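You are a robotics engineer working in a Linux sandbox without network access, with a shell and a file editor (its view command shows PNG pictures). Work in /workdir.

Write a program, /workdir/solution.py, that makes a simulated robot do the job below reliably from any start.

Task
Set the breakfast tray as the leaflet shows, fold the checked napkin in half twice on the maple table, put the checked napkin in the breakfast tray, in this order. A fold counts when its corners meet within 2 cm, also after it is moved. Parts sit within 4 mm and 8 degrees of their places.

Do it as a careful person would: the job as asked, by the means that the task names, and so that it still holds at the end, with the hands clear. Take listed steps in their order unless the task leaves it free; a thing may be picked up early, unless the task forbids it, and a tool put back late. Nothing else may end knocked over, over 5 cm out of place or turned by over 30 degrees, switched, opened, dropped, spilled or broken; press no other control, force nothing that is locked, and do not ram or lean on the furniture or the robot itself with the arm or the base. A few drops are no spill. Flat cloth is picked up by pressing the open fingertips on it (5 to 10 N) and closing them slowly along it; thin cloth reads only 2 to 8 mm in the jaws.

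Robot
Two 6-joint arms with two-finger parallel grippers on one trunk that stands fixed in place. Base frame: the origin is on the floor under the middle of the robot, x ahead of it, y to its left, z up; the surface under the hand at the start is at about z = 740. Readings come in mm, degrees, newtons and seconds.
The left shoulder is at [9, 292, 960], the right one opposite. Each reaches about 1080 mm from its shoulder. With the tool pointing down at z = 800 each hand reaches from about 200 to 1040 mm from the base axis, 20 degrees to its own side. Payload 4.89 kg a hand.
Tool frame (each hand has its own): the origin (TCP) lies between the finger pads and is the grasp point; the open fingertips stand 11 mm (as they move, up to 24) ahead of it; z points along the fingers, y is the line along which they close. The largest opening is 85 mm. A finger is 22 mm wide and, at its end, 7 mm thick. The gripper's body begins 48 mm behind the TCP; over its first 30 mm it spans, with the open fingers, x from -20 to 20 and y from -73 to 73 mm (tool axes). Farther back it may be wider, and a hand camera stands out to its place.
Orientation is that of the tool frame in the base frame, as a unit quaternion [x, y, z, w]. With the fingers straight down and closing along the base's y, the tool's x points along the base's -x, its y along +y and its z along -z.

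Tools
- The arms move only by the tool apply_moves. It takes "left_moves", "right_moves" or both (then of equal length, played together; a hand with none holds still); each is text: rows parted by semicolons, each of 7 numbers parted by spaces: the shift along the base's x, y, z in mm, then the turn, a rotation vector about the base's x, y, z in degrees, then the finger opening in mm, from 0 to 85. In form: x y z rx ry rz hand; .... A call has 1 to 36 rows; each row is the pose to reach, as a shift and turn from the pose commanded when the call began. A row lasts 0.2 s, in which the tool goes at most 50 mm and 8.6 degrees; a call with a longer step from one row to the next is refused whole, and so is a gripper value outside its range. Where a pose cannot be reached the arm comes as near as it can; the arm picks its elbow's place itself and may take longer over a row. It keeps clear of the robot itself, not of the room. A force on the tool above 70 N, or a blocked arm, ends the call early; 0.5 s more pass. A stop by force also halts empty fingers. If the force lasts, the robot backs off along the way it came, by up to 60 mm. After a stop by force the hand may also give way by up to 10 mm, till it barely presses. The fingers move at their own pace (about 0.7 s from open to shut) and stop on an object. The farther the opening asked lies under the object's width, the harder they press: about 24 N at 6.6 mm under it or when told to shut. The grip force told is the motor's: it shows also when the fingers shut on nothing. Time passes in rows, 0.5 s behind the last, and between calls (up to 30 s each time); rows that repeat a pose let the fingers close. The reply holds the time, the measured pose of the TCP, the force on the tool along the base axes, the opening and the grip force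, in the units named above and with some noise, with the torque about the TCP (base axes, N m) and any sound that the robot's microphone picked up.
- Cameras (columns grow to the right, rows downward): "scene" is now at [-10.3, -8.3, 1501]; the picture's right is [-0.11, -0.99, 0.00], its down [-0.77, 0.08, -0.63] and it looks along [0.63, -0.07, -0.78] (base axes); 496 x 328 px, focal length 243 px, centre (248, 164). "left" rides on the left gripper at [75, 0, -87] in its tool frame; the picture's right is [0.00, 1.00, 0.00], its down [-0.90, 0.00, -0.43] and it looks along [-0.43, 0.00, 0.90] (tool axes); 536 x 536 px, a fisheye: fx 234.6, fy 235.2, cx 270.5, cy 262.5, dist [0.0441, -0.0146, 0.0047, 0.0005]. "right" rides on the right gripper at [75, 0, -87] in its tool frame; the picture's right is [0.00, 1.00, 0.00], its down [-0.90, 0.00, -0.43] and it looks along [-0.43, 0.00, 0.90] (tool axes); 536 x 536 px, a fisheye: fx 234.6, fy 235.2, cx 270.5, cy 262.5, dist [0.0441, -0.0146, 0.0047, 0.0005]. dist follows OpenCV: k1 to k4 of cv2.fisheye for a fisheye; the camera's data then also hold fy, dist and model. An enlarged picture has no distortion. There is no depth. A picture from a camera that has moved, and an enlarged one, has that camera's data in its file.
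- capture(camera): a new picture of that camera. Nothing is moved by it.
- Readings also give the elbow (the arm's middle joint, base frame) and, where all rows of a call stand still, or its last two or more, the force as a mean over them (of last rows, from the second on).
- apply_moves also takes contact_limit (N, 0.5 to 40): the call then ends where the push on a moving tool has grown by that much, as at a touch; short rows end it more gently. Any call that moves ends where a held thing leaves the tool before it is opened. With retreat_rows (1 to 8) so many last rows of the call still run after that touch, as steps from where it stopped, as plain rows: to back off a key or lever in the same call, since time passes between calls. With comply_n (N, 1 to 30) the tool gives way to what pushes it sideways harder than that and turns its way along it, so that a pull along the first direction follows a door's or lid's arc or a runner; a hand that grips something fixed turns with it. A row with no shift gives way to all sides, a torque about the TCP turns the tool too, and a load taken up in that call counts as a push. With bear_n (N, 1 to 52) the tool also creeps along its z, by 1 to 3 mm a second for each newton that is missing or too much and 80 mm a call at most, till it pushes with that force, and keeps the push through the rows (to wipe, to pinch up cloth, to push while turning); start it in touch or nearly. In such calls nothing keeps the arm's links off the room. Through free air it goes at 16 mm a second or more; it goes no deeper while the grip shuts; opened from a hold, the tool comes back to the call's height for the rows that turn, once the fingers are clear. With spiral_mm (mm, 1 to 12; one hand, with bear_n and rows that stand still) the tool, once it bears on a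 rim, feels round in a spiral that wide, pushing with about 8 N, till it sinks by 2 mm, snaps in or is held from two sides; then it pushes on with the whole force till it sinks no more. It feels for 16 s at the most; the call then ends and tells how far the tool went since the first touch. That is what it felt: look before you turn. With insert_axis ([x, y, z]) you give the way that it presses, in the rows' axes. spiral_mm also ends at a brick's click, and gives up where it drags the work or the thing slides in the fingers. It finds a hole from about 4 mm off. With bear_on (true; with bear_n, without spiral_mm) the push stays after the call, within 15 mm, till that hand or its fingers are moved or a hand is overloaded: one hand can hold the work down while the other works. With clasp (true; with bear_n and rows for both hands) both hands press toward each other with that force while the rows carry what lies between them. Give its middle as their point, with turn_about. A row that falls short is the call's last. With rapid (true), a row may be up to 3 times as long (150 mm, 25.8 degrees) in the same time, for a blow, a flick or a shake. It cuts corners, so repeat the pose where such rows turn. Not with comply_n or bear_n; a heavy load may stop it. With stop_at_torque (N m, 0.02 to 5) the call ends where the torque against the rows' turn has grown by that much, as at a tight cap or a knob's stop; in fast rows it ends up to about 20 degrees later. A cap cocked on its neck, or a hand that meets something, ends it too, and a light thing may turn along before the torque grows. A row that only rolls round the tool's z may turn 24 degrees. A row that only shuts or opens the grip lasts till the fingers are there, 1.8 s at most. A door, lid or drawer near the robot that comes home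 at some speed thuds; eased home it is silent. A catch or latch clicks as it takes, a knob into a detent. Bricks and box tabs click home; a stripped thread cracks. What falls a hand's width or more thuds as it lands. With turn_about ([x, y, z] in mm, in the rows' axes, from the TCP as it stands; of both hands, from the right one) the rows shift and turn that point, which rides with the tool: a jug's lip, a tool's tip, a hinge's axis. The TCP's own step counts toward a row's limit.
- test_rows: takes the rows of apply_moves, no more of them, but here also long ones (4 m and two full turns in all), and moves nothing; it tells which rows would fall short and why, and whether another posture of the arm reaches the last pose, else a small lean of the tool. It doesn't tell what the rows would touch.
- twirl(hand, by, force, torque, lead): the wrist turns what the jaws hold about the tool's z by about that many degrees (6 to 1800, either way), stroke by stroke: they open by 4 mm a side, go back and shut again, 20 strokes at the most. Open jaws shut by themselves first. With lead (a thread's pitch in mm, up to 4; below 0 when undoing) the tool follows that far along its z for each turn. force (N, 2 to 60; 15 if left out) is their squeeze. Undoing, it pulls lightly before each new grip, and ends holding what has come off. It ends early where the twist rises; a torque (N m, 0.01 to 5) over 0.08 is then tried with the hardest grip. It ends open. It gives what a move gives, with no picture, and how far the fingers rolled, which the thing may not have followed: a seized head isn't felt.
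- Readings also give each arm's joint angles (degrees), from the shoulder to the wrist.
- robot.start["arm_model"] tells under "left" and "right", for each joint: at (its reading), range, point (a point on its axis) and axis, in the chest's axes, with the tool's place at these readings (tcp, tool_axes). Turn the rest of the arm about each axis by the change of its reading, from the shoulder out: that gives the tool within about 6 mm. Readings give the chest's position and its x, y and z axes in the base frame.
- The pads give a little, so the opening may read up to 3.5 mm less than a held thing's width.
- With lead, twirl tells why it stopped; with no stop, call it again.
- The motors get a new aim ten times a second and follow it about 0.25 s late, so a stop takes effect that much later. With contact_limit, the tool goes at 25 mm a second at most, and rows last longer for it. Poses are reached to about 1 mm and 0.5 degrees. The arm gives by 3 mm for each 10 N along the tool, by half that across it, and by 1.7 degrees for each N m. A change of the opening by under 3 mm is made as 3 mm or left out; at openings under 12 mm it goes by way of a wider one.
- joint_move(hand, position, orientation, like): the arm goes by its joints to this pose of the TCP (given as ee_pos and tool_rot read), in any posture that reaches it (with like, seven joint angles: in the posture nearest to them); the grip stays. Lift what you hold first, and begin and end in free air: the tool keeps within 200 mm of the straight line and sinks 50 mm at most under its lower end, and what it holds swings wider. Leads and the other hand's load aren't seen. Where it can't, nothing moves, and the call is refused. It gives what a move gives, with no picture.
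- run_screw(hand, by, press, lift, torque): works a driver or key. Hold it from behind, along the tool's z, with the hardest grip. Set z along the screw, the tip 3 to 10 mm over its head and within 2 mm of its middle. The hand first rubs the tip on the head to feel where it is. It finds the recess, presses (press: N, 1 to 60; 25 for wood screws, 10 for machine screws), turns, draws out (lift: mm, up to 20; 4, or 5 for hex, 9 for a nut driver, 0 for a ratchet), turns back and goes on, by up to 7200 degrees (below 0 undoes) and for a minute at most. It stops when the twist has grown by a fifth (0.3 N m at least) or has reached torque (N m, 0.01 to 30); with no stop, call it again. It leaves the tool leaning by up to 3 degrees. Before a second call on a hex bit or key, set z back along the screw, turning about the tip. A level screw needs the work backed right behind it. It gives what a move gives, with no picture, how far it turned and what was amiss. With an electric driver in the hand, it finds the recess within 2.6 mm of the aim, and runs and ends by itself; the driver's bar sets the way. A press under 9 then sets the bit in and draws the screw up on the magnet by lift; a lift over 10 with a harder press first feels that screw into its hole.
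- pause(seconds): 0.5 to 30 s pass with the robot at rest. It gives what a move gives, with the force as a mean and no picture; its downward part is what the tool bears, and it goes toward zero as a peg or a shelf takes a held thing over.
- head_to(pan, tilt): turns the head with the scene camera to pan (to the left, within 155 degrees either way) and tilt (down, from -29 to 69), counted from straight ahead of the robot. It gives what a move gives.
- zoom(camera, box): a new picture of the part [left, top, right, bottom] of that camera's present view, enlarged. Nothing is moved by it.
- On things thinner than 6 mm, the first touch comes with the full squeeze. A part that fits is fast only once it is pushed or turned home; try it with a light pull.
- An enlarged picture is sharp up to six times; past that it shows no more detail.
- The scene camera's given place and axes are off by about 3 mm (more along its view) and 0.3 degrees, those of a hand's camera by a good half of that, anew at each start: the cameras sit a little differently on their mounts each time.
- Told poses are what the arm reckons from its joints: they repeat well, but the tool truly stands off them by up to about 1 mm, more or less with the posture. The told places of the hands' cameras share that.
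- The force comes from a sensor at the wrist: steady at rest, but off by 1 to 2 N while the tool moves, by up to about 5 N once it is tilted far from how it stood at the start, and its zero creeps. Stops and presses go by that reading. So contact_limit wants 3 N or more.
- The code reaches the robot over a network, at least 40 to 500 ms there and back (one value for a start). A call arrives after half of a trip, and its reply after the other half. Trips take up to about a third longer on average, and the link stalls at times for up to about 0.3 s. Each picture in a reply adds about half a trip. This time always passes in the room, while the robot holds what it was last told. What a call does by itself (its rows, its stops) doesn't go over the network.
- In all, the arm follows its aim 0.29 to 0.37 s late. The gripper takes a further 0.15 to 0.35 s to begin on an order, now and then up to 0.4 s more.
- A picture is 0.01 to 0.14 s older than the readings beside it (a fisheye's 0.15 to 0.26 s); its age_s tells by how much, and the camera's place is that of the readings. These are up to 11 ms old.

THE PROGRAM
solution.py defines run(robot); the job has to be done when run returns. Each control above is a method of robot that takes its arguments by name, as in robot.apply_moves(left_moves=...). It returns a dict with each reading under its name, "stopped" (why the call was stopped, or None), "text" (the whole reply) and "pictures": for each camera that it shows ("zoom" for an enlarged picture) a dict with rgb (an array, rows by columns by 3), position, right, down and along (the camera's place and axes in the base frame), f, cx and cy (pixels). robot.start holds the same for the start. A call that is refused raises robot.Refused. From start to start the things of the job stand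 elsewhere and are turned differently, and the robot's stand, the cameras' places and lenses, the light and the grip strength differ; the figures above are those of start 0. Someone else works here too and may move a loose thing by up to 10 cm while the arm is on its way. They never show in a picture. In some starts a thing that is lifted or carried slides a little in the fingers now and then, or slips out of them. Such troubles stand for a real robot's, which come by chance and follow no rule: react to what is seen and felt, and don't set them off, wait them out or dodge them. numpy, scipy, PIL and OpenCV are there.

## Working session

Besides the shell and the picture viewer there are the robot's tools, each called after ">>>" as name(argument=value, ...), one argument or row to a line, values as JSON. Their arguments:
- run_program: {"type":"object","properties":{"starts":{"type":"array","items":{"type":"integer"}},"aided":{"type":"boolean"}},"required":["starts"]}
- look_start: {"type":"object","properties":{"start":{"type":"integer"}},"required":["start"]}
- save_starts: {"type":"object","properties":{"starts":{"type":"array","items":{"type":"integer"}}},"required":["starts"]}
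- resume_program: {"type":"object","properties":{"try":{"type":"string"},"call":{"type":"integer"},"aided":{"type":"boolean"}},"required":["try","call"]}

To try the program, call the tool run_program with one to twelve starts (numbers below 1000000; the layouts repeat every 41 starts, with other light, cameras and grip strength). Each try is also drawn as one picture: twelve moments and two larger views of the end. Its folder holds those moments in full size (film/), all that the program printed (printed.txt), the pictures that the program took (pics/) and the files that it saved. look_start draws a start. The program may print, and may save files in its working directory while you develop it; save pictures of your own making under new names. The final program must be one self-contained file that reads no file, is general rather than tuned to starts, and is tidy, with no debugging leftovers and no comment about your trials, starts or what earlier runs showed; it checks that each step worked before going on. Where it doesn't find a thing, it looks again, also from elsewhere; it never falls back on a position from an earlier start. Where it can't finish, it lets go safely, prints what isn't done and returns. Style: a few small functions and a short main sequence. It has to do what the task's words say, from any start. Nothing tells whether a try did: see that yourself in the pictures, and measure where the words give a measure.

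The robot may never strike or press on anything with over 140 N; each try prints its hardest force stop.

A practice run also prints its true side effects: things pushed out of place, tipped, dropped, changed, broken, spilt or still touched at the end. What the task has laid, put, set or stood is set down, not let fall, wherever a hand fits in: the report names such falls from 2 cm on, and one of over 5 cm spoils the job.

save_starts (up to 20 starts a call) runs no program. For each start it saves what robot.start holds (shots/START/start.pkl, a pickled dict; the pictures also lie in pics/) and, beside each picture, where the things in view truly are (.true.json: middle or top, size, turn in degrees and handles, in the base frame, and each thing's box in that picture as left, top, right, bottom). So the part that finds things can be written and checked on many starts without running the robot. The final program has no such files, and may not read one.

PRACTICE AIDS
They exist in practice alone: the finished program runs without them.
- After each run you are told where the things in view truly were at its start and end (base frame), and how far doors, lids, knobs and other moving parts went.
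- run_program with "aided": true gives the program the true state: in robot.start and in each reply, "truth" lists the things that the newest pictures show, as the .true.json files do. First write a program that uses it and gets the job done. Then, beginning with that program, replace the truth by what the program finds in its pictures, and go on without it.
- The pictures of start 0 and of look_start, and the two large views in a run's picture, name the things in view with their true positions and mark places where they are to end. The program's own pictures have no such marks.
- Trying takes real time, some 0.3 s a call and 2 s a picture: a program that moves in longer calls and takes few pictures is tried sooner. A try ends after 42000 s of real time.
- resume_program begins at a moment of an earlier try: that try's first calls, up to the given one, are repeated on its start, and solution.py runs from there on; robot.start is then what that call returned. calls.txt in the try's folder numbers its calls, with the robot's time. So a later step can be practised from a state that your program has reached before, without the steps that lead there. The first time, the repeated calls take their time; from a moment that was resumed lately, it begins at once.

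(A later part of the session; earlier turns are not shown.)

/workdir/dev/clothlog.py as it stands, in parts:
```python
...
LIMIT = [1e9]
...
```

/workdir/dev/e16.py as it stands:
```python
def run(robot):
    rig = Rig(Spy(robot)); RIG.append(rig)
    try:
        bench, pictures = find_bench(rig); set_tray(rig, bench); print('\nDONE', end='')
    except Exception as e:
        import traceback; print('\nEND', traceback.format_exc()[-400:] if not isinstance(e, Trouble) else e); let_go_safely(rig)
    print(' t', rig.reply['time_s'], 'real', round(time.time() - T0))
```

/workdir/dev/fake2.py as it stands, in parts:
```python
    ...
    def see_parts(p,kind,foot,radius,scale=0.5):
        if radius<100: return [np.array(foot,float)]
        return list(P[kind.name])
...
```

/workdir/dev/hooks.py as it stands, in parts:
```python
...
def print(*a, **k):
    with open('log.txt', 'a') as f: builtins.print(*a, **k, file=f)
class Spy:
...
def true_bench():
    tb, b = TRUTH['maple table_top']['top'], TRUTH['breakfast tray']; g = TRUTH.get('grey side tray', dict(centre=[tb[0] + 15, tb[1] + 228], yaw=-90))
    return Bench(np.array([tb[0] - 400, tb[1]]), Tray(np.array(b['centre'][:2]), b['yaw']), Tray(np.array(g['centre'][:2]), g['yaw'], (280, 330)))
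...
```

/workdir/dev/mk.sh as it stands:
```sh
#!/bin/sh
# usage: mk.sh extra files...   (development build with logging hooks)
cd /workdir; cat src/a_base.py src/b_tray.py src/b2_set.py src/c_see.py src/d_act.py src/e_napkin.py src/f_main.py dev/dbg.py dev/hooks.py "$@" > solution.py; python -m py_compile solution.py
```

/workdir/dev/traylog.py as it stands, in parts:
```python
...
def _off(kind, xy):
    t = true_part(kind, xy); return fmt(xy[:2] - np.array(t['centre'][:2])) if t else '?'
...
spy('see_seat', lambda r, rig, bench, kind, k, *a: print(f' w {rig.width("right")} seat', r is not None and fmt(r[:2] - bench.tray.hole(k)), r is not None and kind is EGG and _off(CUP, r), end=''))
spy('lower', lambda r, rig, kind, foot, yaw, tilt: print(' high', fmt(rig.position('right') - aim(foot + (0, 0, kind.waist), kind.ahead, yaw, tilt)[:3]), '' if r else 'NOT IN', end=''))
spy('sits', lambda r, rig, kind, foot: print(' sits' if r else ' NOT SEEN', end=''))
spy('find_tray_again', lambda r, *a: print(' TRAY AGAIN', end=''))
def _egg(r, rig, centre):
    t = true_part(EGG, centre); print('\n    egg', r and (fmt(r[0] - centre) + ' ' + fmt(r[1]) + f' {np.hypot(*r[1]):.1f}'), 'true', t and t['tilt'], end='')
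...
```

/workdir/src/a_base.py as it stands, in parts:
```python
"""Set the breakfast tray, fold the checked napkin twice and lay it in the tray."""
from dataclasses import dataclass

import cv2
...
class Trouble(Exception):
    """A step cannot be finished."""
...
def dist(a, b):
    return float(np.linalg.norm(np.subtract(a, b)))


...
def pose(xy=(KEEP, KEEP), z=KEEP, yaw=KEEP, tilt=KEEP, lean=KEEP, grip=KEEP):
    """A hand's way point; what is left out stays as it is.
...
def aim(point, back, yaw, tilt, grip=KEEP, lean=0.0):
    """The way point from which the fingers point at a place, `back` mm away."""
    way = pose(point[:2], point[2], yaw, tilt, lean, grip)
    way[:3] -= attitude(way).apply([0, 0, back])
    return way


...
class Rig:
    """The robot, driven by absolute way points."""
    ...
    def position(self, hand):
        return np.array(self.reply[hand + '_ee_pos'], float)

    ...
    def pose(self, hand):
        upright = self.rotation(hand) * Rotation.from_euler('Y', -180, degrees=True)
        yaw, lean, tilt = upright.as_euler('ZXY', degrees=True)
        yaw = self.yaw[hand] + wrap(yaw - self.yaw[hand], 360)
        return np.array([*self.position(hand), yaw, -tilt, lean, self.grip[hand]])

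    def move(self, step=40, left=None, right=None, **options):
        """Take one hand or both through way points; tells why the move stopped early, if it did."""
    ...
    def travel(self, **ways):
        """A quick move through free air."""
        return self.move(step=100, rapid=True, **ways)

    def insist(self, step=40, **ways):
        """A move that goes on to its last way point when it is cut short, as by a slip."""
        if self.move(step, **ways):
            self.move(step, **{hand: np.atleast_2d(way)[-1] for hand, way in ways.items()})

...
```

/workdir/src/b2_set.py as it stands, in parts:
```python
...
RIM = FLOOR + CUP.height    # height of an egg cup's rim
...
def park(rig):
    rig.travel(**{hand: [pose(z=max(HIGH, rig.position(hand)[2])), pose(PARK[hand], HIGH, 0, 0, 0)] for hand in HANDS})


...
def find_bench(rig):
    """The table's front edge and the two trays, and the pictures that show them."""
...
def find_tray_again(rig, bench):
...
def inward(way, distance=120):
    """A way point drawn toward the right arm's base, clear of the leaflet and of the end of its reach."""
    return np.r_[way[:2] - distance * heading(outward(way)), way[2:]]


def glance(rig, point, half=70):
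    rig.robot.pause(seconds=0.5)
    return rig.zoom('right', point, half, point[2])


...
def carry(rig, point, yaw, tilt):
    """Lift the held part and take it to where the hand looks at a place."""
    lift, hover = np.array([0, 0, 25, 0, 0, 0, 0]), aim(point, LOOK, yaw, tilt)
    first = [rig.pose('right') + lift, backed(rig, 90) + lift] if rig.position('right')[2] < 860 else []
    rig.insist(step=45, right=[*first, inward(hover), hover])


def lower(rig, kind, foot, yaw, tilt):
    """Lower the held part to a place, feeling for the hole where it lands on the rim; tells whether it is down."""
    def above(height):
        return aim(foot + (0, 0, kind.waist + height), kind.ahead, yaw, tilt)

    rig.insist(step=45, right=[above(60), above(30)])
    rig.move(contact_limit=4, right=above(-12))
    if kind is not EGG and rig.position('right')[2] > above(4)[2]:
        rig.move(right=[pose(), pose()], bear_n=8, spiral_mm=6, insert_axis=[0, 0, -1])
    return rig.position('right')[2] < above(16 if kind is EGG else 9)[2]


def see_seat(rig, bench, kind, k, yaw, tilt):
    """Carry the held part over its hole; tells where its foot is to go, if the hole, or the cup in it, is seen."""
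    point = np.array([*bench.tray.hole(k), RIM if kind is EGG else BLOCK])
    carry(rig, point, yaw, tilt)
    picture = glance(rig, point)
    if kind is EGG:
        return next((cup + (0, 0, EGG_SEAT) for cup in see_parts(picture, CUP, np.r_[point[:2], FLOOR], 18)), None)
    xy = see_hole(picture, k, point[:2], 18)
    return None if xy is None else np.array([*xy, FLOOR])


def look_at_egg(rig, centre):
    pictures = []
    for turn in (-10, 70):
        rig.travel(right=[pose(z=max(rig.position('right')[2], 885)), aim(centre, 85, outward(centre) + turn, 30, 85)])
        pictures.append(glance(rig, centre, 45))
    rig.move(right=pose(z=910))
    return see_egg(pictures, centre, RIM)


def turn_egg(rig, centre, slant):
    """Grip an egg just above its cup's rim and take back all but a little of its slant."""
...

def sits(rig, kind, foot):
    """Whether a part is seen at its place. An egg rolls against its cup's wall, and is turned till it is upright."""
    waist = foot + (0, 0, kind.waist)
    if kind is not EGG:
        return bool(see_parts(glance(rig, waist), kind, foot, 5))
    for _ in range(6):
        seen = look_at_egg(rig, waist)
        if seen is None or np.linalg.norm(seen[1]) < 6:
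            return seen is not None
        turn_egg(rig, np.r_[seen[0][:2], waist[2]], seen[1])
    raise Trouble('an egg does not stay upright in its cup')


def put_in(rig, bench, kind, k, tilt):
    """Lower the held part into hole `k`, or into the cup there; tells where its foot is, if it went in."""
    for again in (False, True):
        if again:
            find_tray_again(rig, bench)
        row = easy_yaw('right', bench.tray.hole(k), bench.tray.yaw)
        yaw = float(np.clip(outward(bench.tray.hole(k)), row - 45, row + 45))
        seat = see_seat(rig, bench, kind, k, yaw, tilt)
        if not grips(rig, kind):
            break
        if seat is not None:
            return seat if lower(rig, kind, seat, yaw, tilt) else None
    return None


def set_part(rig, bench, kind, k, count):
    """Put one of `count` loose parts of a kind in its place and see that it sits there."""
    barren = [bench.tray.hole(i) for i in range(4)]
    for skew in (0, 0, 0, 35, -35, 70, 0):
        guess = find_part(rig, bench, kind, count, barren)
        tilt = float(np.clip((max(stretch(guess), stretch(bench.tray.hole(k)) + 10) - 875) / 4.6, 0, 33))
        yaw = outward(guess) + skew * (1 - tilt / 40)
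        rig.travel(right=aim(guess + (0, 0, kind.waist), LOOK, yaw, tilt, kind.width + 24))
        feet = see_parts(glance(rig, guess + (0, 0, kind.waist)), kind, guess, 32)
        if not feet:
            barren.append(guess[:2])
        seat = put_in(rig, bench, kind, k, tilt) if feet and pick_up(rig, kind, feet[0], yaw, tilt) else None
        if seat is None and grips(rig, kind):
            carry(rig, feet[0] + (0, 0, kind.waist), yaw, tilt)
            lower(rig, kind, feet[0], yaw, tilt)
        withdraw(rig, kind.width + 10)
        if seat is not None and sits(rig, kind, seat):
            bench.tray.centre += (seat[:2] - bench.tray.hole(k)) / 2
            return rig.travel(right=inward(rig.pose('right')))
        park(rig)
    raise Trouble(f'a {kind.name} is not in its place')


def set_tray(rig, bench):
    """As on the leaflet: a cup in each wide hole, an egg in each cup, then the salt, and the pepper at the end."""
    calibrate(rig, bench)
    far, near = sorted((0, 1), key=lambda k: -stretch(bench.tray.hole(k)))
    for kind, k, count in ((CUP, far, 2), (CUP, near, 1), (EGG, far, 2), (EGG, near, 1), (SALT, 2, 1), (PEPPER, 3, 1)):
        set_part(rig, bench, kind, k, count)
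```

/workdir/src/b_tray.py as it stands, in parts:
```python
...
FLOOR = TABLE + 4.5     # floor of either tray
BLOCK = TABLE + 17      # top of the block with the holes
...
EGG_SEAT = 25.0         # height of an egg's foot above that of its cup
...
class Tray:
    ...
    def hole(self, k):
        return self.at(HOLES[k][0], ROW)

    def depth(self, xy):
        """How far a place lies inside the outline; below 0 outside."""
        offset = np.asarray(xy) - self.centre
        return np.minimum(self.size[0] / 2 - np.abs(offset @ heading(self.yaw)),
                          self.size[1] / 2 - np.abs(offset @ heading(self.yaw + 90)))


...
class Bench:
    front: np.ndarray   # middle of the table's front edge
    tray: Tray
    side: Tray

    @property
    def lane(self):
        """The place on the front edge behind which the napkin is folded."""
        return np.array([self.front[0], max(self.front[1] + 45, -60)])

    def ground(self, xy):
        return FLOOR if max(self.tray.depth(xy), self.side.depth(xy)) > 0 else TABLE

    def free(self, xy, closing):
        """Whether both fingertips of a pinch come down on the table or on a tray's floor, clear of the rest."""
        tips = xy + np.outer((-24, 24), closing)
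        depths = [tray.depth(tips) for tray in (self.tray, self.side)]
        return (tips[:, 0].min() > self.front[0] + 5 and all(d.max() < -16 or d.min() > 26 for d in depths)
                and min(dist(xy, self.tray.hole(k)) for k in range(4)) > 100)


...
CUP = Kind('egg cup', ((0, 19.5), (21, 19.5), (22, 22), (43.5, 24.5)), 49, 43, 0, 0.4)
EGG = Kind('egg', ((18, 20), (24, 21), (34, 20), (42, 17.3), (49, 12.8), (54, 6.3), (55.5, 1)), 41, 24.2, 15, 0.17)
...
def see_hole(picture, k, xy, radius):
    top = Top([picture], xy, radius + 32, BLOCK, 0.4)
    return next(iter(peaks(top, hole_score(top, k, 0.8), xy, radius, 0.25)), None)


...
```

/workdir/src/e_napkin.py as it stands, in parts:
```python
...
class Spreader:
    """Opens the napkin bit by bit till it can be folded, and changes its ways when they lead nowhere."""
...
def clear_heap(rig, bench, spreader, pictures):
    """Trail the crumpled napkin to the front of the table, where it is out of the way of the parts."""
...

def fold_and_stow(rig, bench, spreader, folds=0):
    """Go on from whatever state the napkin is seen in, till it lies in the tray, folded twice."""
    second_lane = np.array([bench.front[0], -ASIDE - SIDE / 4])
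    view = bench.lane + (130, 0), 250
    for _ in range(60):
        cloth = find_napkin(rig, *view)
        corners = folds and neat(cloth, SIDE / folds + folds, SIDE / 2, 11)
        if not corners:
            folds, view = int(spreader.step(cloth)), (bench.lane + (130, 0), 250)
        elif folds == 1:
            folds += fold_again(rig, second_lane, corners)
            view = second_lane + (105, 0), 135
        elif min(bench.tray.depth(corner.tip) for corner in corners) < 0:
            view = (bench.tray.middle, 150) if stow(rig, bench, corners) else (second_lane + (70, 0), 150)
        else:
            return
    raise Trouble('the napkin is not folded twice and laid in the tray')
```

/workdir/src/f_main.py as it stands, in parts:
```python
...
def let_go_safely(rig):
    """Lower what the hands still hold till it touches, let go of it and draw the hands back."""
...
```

View /workdir/view/a.png

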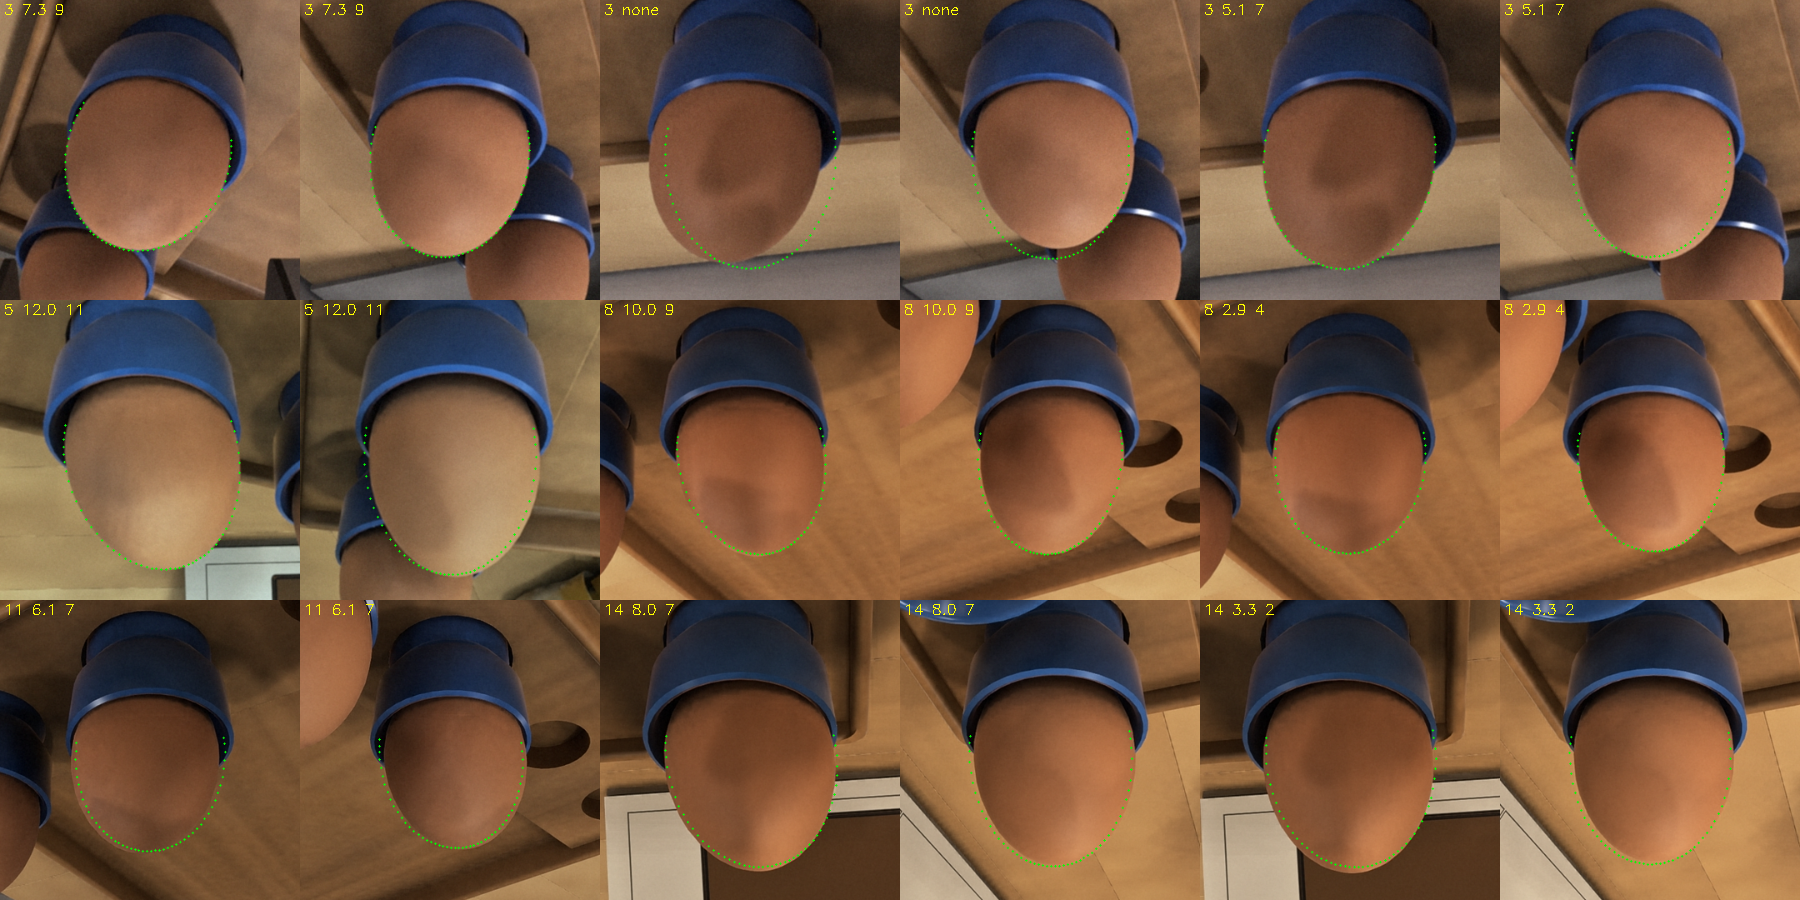

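```bash
cd /workdir; python - <<'EOF'
s=open('src/b2_set.py').read()
a=s.index('def lower('); b=s.index('def look_at_egg(')
s=s[:a]+'''def lower(rig, kind, foot, yaw, tilt):
    """Lower the held part to a place, feeling for the hole where it lands on the rim; tells where it got down."""
    def above(height):
        return aim(foot + (0, 0, kind.waist + height), kind.ahead, yaw, tilt)

    def offset():
        return rig.position('right') - above(0)[:3]

    rig.insist(step=45, right=[above(60), above(30)])
    rig.move(contact_limit=4, right=above(-12))
    if kind is not EGG and offset()[2] > 4:
        rig.move(contact_limit=8, right=above(-3))
    if kind is not EGG and offset()[2] > 6:
        rig.move(right=[pose(), pose()], bear_n=8, spiral_mm=4, insert_axis=[0, 0, -1])
    return foot + offset() * (1, 1, 0) if offset()[2] < (16 if kind is EGG else 9) else None


def see_seat(rig, bench, kind, k, yaw, tilt):
    """Carry the held part over its hole; tells where its foot is to go, if the hole, or the cup in it, is seen."""
    point = np.array([*bench.tray.hole(k), RIM if kind is EGG else BLOCK])
    carry(rig, point, yaw, tilt)
    picture = glance(rig, point)
    if kind is not EGG:
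        xy = see_hole(picture, k, point[:2], 18)
        return None if xy is None else np.array([*xy, FLOOR])
    for cup in see_parts(picture, CUP, np.r_[point[:2], FLOOR], 18):
        return (bench.seats[k] if dist(cup, bench.seats[k]) < 5 else cup) + (0, 0, EGG_SEAT)
    return None


'''+s[b:]
s=s.replace('''def look_at_egg(rig, centre):
    pictures = []
    for turn in (-10, 70):
''','''def look_at_egg(rig, centre, turns):
    pictures = []
    for turn in turns:
''')
a=s.index('def sits('); b=s.index('def put_in(')
s=s[:a]+'''def sits(rig, kind, foot):
    """Where a part is seen to sit, if it is at its place.

    An egg rolls against its cup's wall, and is turned till it is upright enough.
    """
    waist = foot + (0, 0, kind.waist)
    if kind is not EGG:
        return next(iter(see_parts(glance(rig, waist), kind, foot, 6)), None)
    for allowed in (6.5, 7, 7.2, 7.4, 7.6, 7.8, 8, 8):
        seen = look_at_egg(rig, waist, (-10, 70)) or look_at_egg(rig, waist, (45, -35))
        if seen is None or np.linalg.norm(seen[1]) < allowed:
            return seen and foot
        turn_egg(rig, np.r_[seen[0][:2], waist[2]], seen[1])
    raise Trouble('an egg does not stay upright in its cup')


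'''+s[b:]
s=s.replace("return seat if lower(rig, kind, seat, yaw, tilt) else None","return lower(rig, kind, seat, yaw, tilt)")
s=s.replace('''        if seat is not None and sits(rig, kind, seat):
            bench.tray.centre += (seat[:2] - bench.tray.hole(k)) / 2
            return rig.travel(right=inward(rig.pose('right')))
''','''        seat = None if seat is None else sits(rig, kind, seat)
        if seat is not None:
            bench.note_seat(k, seat)
            return rig.travel(right=inward(rig.pose('right')))
''')
open('src/b2_set.py','w').write(s)
s=open('src/b_tray.py').read()
s=s.replace('''    side: Tray

    @property
    def lane''','''    side: Tray
    seats: dict = field(default_factory=dict)   # where the part in each hole was last seen

    def note_seat(self, k, foot):
        self.seats[k] = foot
        self.tray.centre += (foot[:2] - self.tray.hole(k)) / 2

    @property
    def lane''')
open('src/b_tray.py','w').write(s)
s=open('src/a_base.py').read()
s=s.replace('import dataclass\n','import dataclass, field\n')
open('src/a_base.py','w').write(s)
s=open('dev/traylog.py').read()
s=s.replace("'' if r else 'NOT IN'","'' if r is not None else 'NOT IN'").replace("' sits' if r else ' NOT SEEN'","f' sits {_off(kind, r)}' if r is not None else ' NOT SEEN'").replace("def _egg(r, rig, centre):","def _egg(r, rig, centre, turns):")
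open('dev/traylog.py','w').write(s)
s=open('src/e_napkin.py').read()
s=s.replace('''        elif min(bench.tray.depth(corner.tip) for corner in corners) < 0:
            view =''','''        elif not in_tray(rig, bench, corners):
            view =''')
s=s.replace('''def fold_and_stow(''','''def in_tray(rig, bench, corners):
    find_tray_again(rig, bench)
    return min(bench.tray.depth(corner.tip) for corner in corners) > 0


def fold_and_stow(''')
open('src/e_napkin.py','w').write(s)
EOF
cat > dev/e17.py <<'EOF'
def run(robot):
    rig = Rig(Spy(robot)); RIG.append(rig); LIMIT[0] = 820
    try:
        bench, pictures = find_bench(rig); spreader = Spreader(rig, bench)
        clear_heap(rig, bench, spreader, pictures); print(' CLEARED edge', round(bench.front[0] - TRUTH['maple table_top']['top'][0] + 400), end='')
        set_tray(rig, bench); print('\nTRAY DONE real', round(time.time() - T0), end='')
        fold_and_stow(rig, bench, spreader); park(rig); print('\nDONE', end='')
    except Exception as e:
        import traceback; print('\nEND', traceback.format_exc()[-600:] if not isinstance(e, (Trouble, Enough)) else repr(e)); let_go_safely(rig)
    print(' t', rig.reply['time_s'], 'real', round(time.time() - T0))
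EOF
cat dev/fake.py dev/fake2.py
```

```text
"""kinematic stand-in to catch typos: python dev/fake.py START"""
import sys,pickle,json,os,numpy as np,importlib.util,tempfile
from scipy.spatial.transform import Rotation as Rot
sys.path.insert(0,'/workdir/dev'); from kin import Arm
class Fake:
    class Refused(Exception): pass
    def __init__(s,n):
        s.start=pickle.load(open(f'/workdir/shots/{n}/start.pkl','rb')); s.r=dict(s.start); s.r["stopped"]=None; s.r["right_ft_force"]=[0,0,0]
        s.start['truth']=json.load(open(f'/workdir/shots/{n}/pics/000_scene.true.json'))['things']
        s.arm={h:Arm(s.start['arm_model'][h],np.array([0,0,960.])) for h in ('left','right')}; s.q={h:s.arm[h].q0.copy() for h in s.arm}
        s.mount={h:(np.array(s.r[h+'_ee_pos']),Rot.from_quat(s.r[h+'_tool_rot'])) for h in s.arm}; s.scene=None
    def apply_moves(s,**k):
        r=dict(s.r)
        for h in s.arm:
            if h+'_moves' not in k: continue
            T=np.array([[float(v) for v in row.split()] for row in k[h+'_moves'].split(';')]); assert len(T)<=36
            p0,R0=np.array(r[h+'_ee_pos']),Rot.from_quat(r[h+'_tool_rot']); p,R=p0,R0; m=3 if k.get('rapid') else 1
            for t in T:
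                p1,R1=p0+t[:3],Rot.from_rotvec(t[3:6],degrees=True)*R0
                assert np.linalg.norm(p1-p)<=50*m and np.degrees((R1*R.inv()).magnitude())<=8.6*m and 0<=t[6]<=85,(t,k); p,R=p1,R1
                q,ok=s.arm[h].ik(p,R.as_matrix(),s.q[h])
                if ok: s.q[h]=q
                if not ok or (q<s.arm[h].lim[:,0]).any() or (q>s.arm[h].lim[:,1]).any(): print('UNREACHABLE',h,p.round(),ok,np.degrees(q).round())
            if 'contact_limit' in k and p[0]>340: p[2]=max(p[2],765)
            r[h+'_ee_pos'],r[h+'_tool_rot'],r[h+'_gripper_width']=list(p),list(R.as_quat()),t[6]+4
        r['time_s']=round(r['time_s']+len(T)*.2+.7,1); s.r=r; return r
    def pause(s,seconds): return s.r
    def head_to(s,**k): return s.r
    def test_rows(s,**k): return dict(text='')
    def pic(s,camera):
        p=dict(s.start['pictures'][camera])
        if s.scene and camera!='scene': p=s.scene(s,camera)
        elif camera!='scene': p=dict(s.start['pictures']['scene'])
        return p
    def capture(s,camera): return dict(s.r,pictures={camera:s.start['pictures'][camera]})
    def zoom(s,camera,box):
        assert box[0]<box[2] and box[1]<box[3],box
        return dict(s.r,pictures={'zoom':s.pic(camera)})
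def square(centre,yaw,size=(293,293),edge=332):
    """a drawn top view of a flat napkin"""
    n=1600; a=(np.arange(n)-n/2); X=700-a[:,None]+0*a; Y=-100-a[None,:]+0*a[:,None]; c,s_=np.cos(np.radians(yaw)),np.sin(np.radians(yaw))
    u=(X-centre[0])*c+(Y-centre[1])*s_+size[0]/2; v=-(X-centre[0])*s_+(Y-centre[1])*c+size[1]/2
    k=((np.cos((u-4.4)*2*np.pi/33.5)>0)*1+(np.cos((v-4.4)*2*np.pi/33.5)>0))/2
    col=np.array([185,170,150.])*(1-k[...,None])+np.array([175,125,45.])*k[...,None]
    im=np.where(((u>0)&(u<size[0])&(v>0)&(v<size[1]))[...,None],col,np.array([180,142,100.]))+np.random.randn(n,n,3)*2
    return dict(rgb=im.clip(0,255).astype(np.uint8),position=np.array([700,-100,100742.]),right=np.array([0,-1.,0]),down=np.array([-1.,0,0]),along=np.array([0,0,-1.]),f=1e5,cx=n/2,cy=n/2)
if __name__=='__main__':
    spec=importlib.util.spec_from_file_location('sol','/workdir/solution.py'); m=importlib.util.module_from_spec(spec); spec.loader.exec_module(m)
    os.chdir(tempfile.mkdtemp()); f=Fake(int(sys.argv[1])); tb=[t for t in f.start['truth'] if t['name']=='maple table'][0]['top']
    N=[t for t in f.start['truth'] if 'napkin' in t['name']][0]; e=tb[0]-390; y=max(tb[1]+45,-60); flat=square((e+190,y),0); strip=square((e+120,y),0,(146,293)); strip2=square((e+190,y),0,(293,146)); quad=square((e+120,y),3,(146,146)); heap=square(N['centre'],30,(120,120))
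    def scene(s,c):
        t=open('log.txt').read() if os.path.exists('log.txt') else ''; n=t.count('FOLD'); xy=np.array(s.r['right_ee_pos'][:2])
        if 'trail' in t: m.TRUTH['checked napkin']=dict(m.TRUTH['checked napkin'],centre=[e+130,y,741])
        if n>=2: return quad if t.count('check')<2 else square((e-10+73-34,-230),0,(146,146)) if xy[0]<600 else square(xy-(50,0),20,(146,146))
        if n==1: return strip2 if 'check' in t else strip
        return heap if xy[0]>680 else flat
    f.scene=scene
    N['own_corners']=[[e+45,y-70,741]]*4
    m.see_edge=lambda top,g: g; m.Spy.keep=lambda s,r,k=m.Spy.keep: m.TRUTH or k(s,r); m.run(f)
    print(open('log.txt').read()[:3000])
"""dry run of the tray code with perception replaced by the truth"""
import sys; sys.path.insert(0,'/workdir/dev')
from fake import *
spec=importlib.util.spec_from_file_location('sol','/workdir/solution.py'); m=importlib.util.module_from_spec(spec); spec.loader.exec_module(m)
for n in map(int,sys.argv[1:]):
    os.chdir(tempfile.mkdtemp()); f=Fake(n); T=f.start['truth']; am=f.apply_moves; m.RIG.clear(); m.TRUTH.clear()
    def apply_moves(**k):
        r=am(**k); w=r['right_gripper_width']-4; r['right_gripper_width']=w+4.5 if round(w,1) in (43.5,35.5,24.5) else w; return r
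    f.apply_moves=apply_moves
    P={k:[np.array([*t['centre'][:2],m.FLOOR]) for t in T if t['name']==v] for k,v in m.NAME.items()}
    def see_parts(p,kind,foot,radius,scale=0.5):
        if radius<100: return [np.array(foot,float)]
        return list(P[kind.name])
    pk=m.pick_up
    def pick_up(rig,kind,foot,*a):
        P[kind.name]=[q for q in P[kind.name] if m.dist(q[:2],foot[:2])>5]; return pk(rig,kind,foot,*a)
    D=np.random.default_rng(n); cnt=[0]
    def see_egg(p,g,rim): cnt[0]+=1; return (np.array(g),m.heading(D.uniform(0,360))*[30,10,3][(cnt[0]-1)%3])
    keep=m.see_parts,m.see_hole,m.see_egg,m.find_bench,m.pick_up
    m.see_parts,m.see_hole,m.see_egg,m.find_bench,m.pick_up=see_parts,lambda p,k,xy,r:np.array(xy),see_egg,lambda rig:(m.park(rig),(m.true_bench(),0))[1],pick_up
    m.run(f); m.pick_up=pk; print(n,open('log.txt').read()[-(2500 if len(sys.argv)==2 else 26):].strip())
```

```bash
cd /workdir; sh dev/mk.sh dev/traylog.py dev/e16.py; python dev/fake2.py 3 | cut -c1-200 | tail -22; cat > /tmp/e17b.py <<'EOF'
def set_tray(rig, bench): pass
def find_bench(rig): park(rig); return true_bench(), [rig.robot.start['pictures']['scene']]
def find_tray_again(rig, bench): park(rig)
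EOF
sh dev/mk.sh dev/traylog.py dev/clothlog.py /tmp/e17b.py dev/e17.py; timeout 300 python dev/fake.py 3 | cut -c1-220 | head -40
```

```text
3 calib [-0,-0] [0,0] [0,0]
egg cu t7 c8 found [0,0] tilt 12 see [0,0] w 48.0  w 48.0 seat [0,0] False high [-0,-0,-12]  sits ?
egg cu t23 c25 found [0,0] tilt 11 see [0,0] w 48.0  w 48.0 seat [0,0] False high [-0,-0,-12]  sits ?
egg    t40 c42 found [0,0] tilt 16 see [0,0] w 40.0  w 40.0 seat [-0,-0] ? high [-0,0,-12] 
    egg [0,0,0] [25.8,15.4] 30.0 true None turn w 40.0
    egg [0,0,0] [0.8,10] 10.0 true None turn w 40.0
    egg [0,0,0] [0.9,-2.8] 3.0 true None sits ?
egg    t91 c94 found [0,0] tilt 26 see [0,0] w 40.0  w 40.0 seat [0,-0] ? high [0,0,-12] 
    egg [0,0,0] [-26.1,-14.8] 30.0 true None turn w 40.0
    egg [0,0,0] [8.3,5.6] 10.0 true None turn w 40.0
    egg [0,0,0] [-2.7,1.2] 3.0 true None sits ?
salt s t143 c146 found [0,0] tilt 11 see [0,0] w 29.0  w 29.0 seat [0,0] False high [0,0,-12]  sits ?
pepper t160 c163 found [0,0] tilt 12 see [0,0] w 29.0  w 29.0 seat [0,0] False high [0,0,-12]  sits ?
DONE t 176.9 real 1

check v1 call 6 t 4 real 4 open 0.25 top 62 [0, 0, 0, 0, 0, 0] a 0.17 box [119, 119] stray 1 [[0,0,1],[0,0,1],[0,0,1],[0,0,1]]
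look v2 call 11 t 6 real 4 open 0.25 top 62 [0, 0, 0, 0, 0, 0] a 0.17 box [119, 118] stray 1 [[0,0,1],[0,0,1],[0,0,1],[0,0,1]] pinch [np.float64(4.0)] pinch [np.float64(4.0)] pinch [np.float64(4.0)] trail right
look v3 call 37 t 46 real 5 open 0.25 top 62 [0, 0, 0, 0, 0, 0] a 0.99 box [291, 291] stray 1 [[0,0,1],[0,0,1],[0,0,1],[0,0,1]] CLEARED edge 0
TRAY DONE real 5
look v4 call 42 t 48 real 5 open 0.25 top 62 [0, 0, 0, 0, 0, 0] a 0.99 box [291, 291] stray 1 [[0,0,1],[0,0,1],[0,0,1],[0,0,1]] pinch [np.float64(4.0), np.float64(4.0)] hold 263>263/263 c2 turn -0/-0 w [np.float64(4.0), 
half v6 call 53 t 64 real 6 open 0.25 top 62 [0, 0, 0, 0, 0, 0] w [np.float64(4.0), np.float64(4.0)] seen [[54.0, 146.0], [54.0, -146.0]] true [[55,-70,1],[55,-70,1],[55,-70,1],[55,-70,1]]
look v7 call 62 t 74 real 6 open 0.25 top 62 [0, 0, 0, 0, 0, 0] a 0.99 box [291, 291] stray 1 [[0,0,1],[0,0,1],[0,0,1],[0,0,1]] pinch [np.float64(4.0), np.float64(4.0)] hold 263>263/263 c2 turn -0/-0 w [np.float64(4.0), 
half v9 call 73 t 90 real 7 open 0.25 top 62 [0, 0, 0, 0, 0, 0] w [np.float64(4.0), np.float64(4.0)] seen [[54.0, 146.0], [54.0, -146.0]] true [[55,-70,1],[55,-70,1],[55,-70,1],[55,-70,1]]
look v10 call 82 t 100 real 7 open 0.25 top 62 [0, 0, 0, 0, 0, 0] a 0.99 box [291, 291] stray 1 [[0,0,1],[0,0,1],[0,0,1],[0,0,1]] pinch [np.float64(4.0), np.float64(4.0)] hold 264>263/263 c2 turn 90/90 w [np.float64(4.0)
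half v12 call 93 t 118 real 8 open 0.25 top 62 [0, 0, 0, 0, 0, 0] w [np.float64(4.0), np.float64(4.0)] seen [[54.0, 146.0], [54.0, -146.0]] true [[55,-70,1],[55,-70,1],[55,-70,1],[55,-70,1]]
look v13 call 102 t 128 real 8 open 0.25 top 62 [0, 0, 0, 0, 0, 0] a 0.99 box [291, 291] stray 1 [[0,0,1],[0,0,1],[0,0,1],[0,0,1]] pinch [np.float64(4.0), np.float64(4.0)] hold 263>263/263 c2 turn -0/-0 w [np.float64(4.0
half v15 call 113 t 144 real 8 open 0.25 top 62 [0, 0, 0, 0, 0, 0] w [np.float64(4.0), np.float64(4.0)] seen [[54.0, 146.0], [54.0, -146.0]] true [[55,-70,1],[55,-70,1],[55,-70,1],[55,-70,1]]
look v16 call 122 t 154 real 9 open 0.25 top 62 [0, 0, 0, 0, 0, 0] a 0.99 box [291, 291] stray 1 [[0,0,1],[0,0,1],[0,0,1],[0,0,1]] pinch [np.float64(4.0), np.float64(4.0)] hold 263>263/263 c2 turn -0/-0 w [np.float64(4.0
half v18 call 133 t 170 real 9 open 0.25 top 62 [0, 0, 0, 0, 0, 0] w [np.float64(4.0), np.float64(4.0)] seen [[54.0, 146.0], [54.0, -146.0]] true [[55,-70,1],[55,-70,1],[55,-70,1],[55,-70,1]]
look v19 call 142 t 180 real 10 open 0.25 top 62 [0, 0, 0, 0, 0, 0] a 0.99 box [291, 291] stray 1 [[0,0,1],[0,0,1],[0,0,1],[0,0,1]] pinch [np.float64(4.0), np.float64(4.0)] hold 263>263/263 c2 turn -90/-90 w [np.float64(
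half v21 call 153 t 198 real 10 open 0.25 top 62 [0, 0, 0, 0, 0, 0] w [np.float64(4.0), np.float64(4.0)] seen [[
```

```bash
cd /workdir; sh dev/mk.sh dev/traylog.py dev/clothlog.py dev/e17.py
```

```text
(no output)
```

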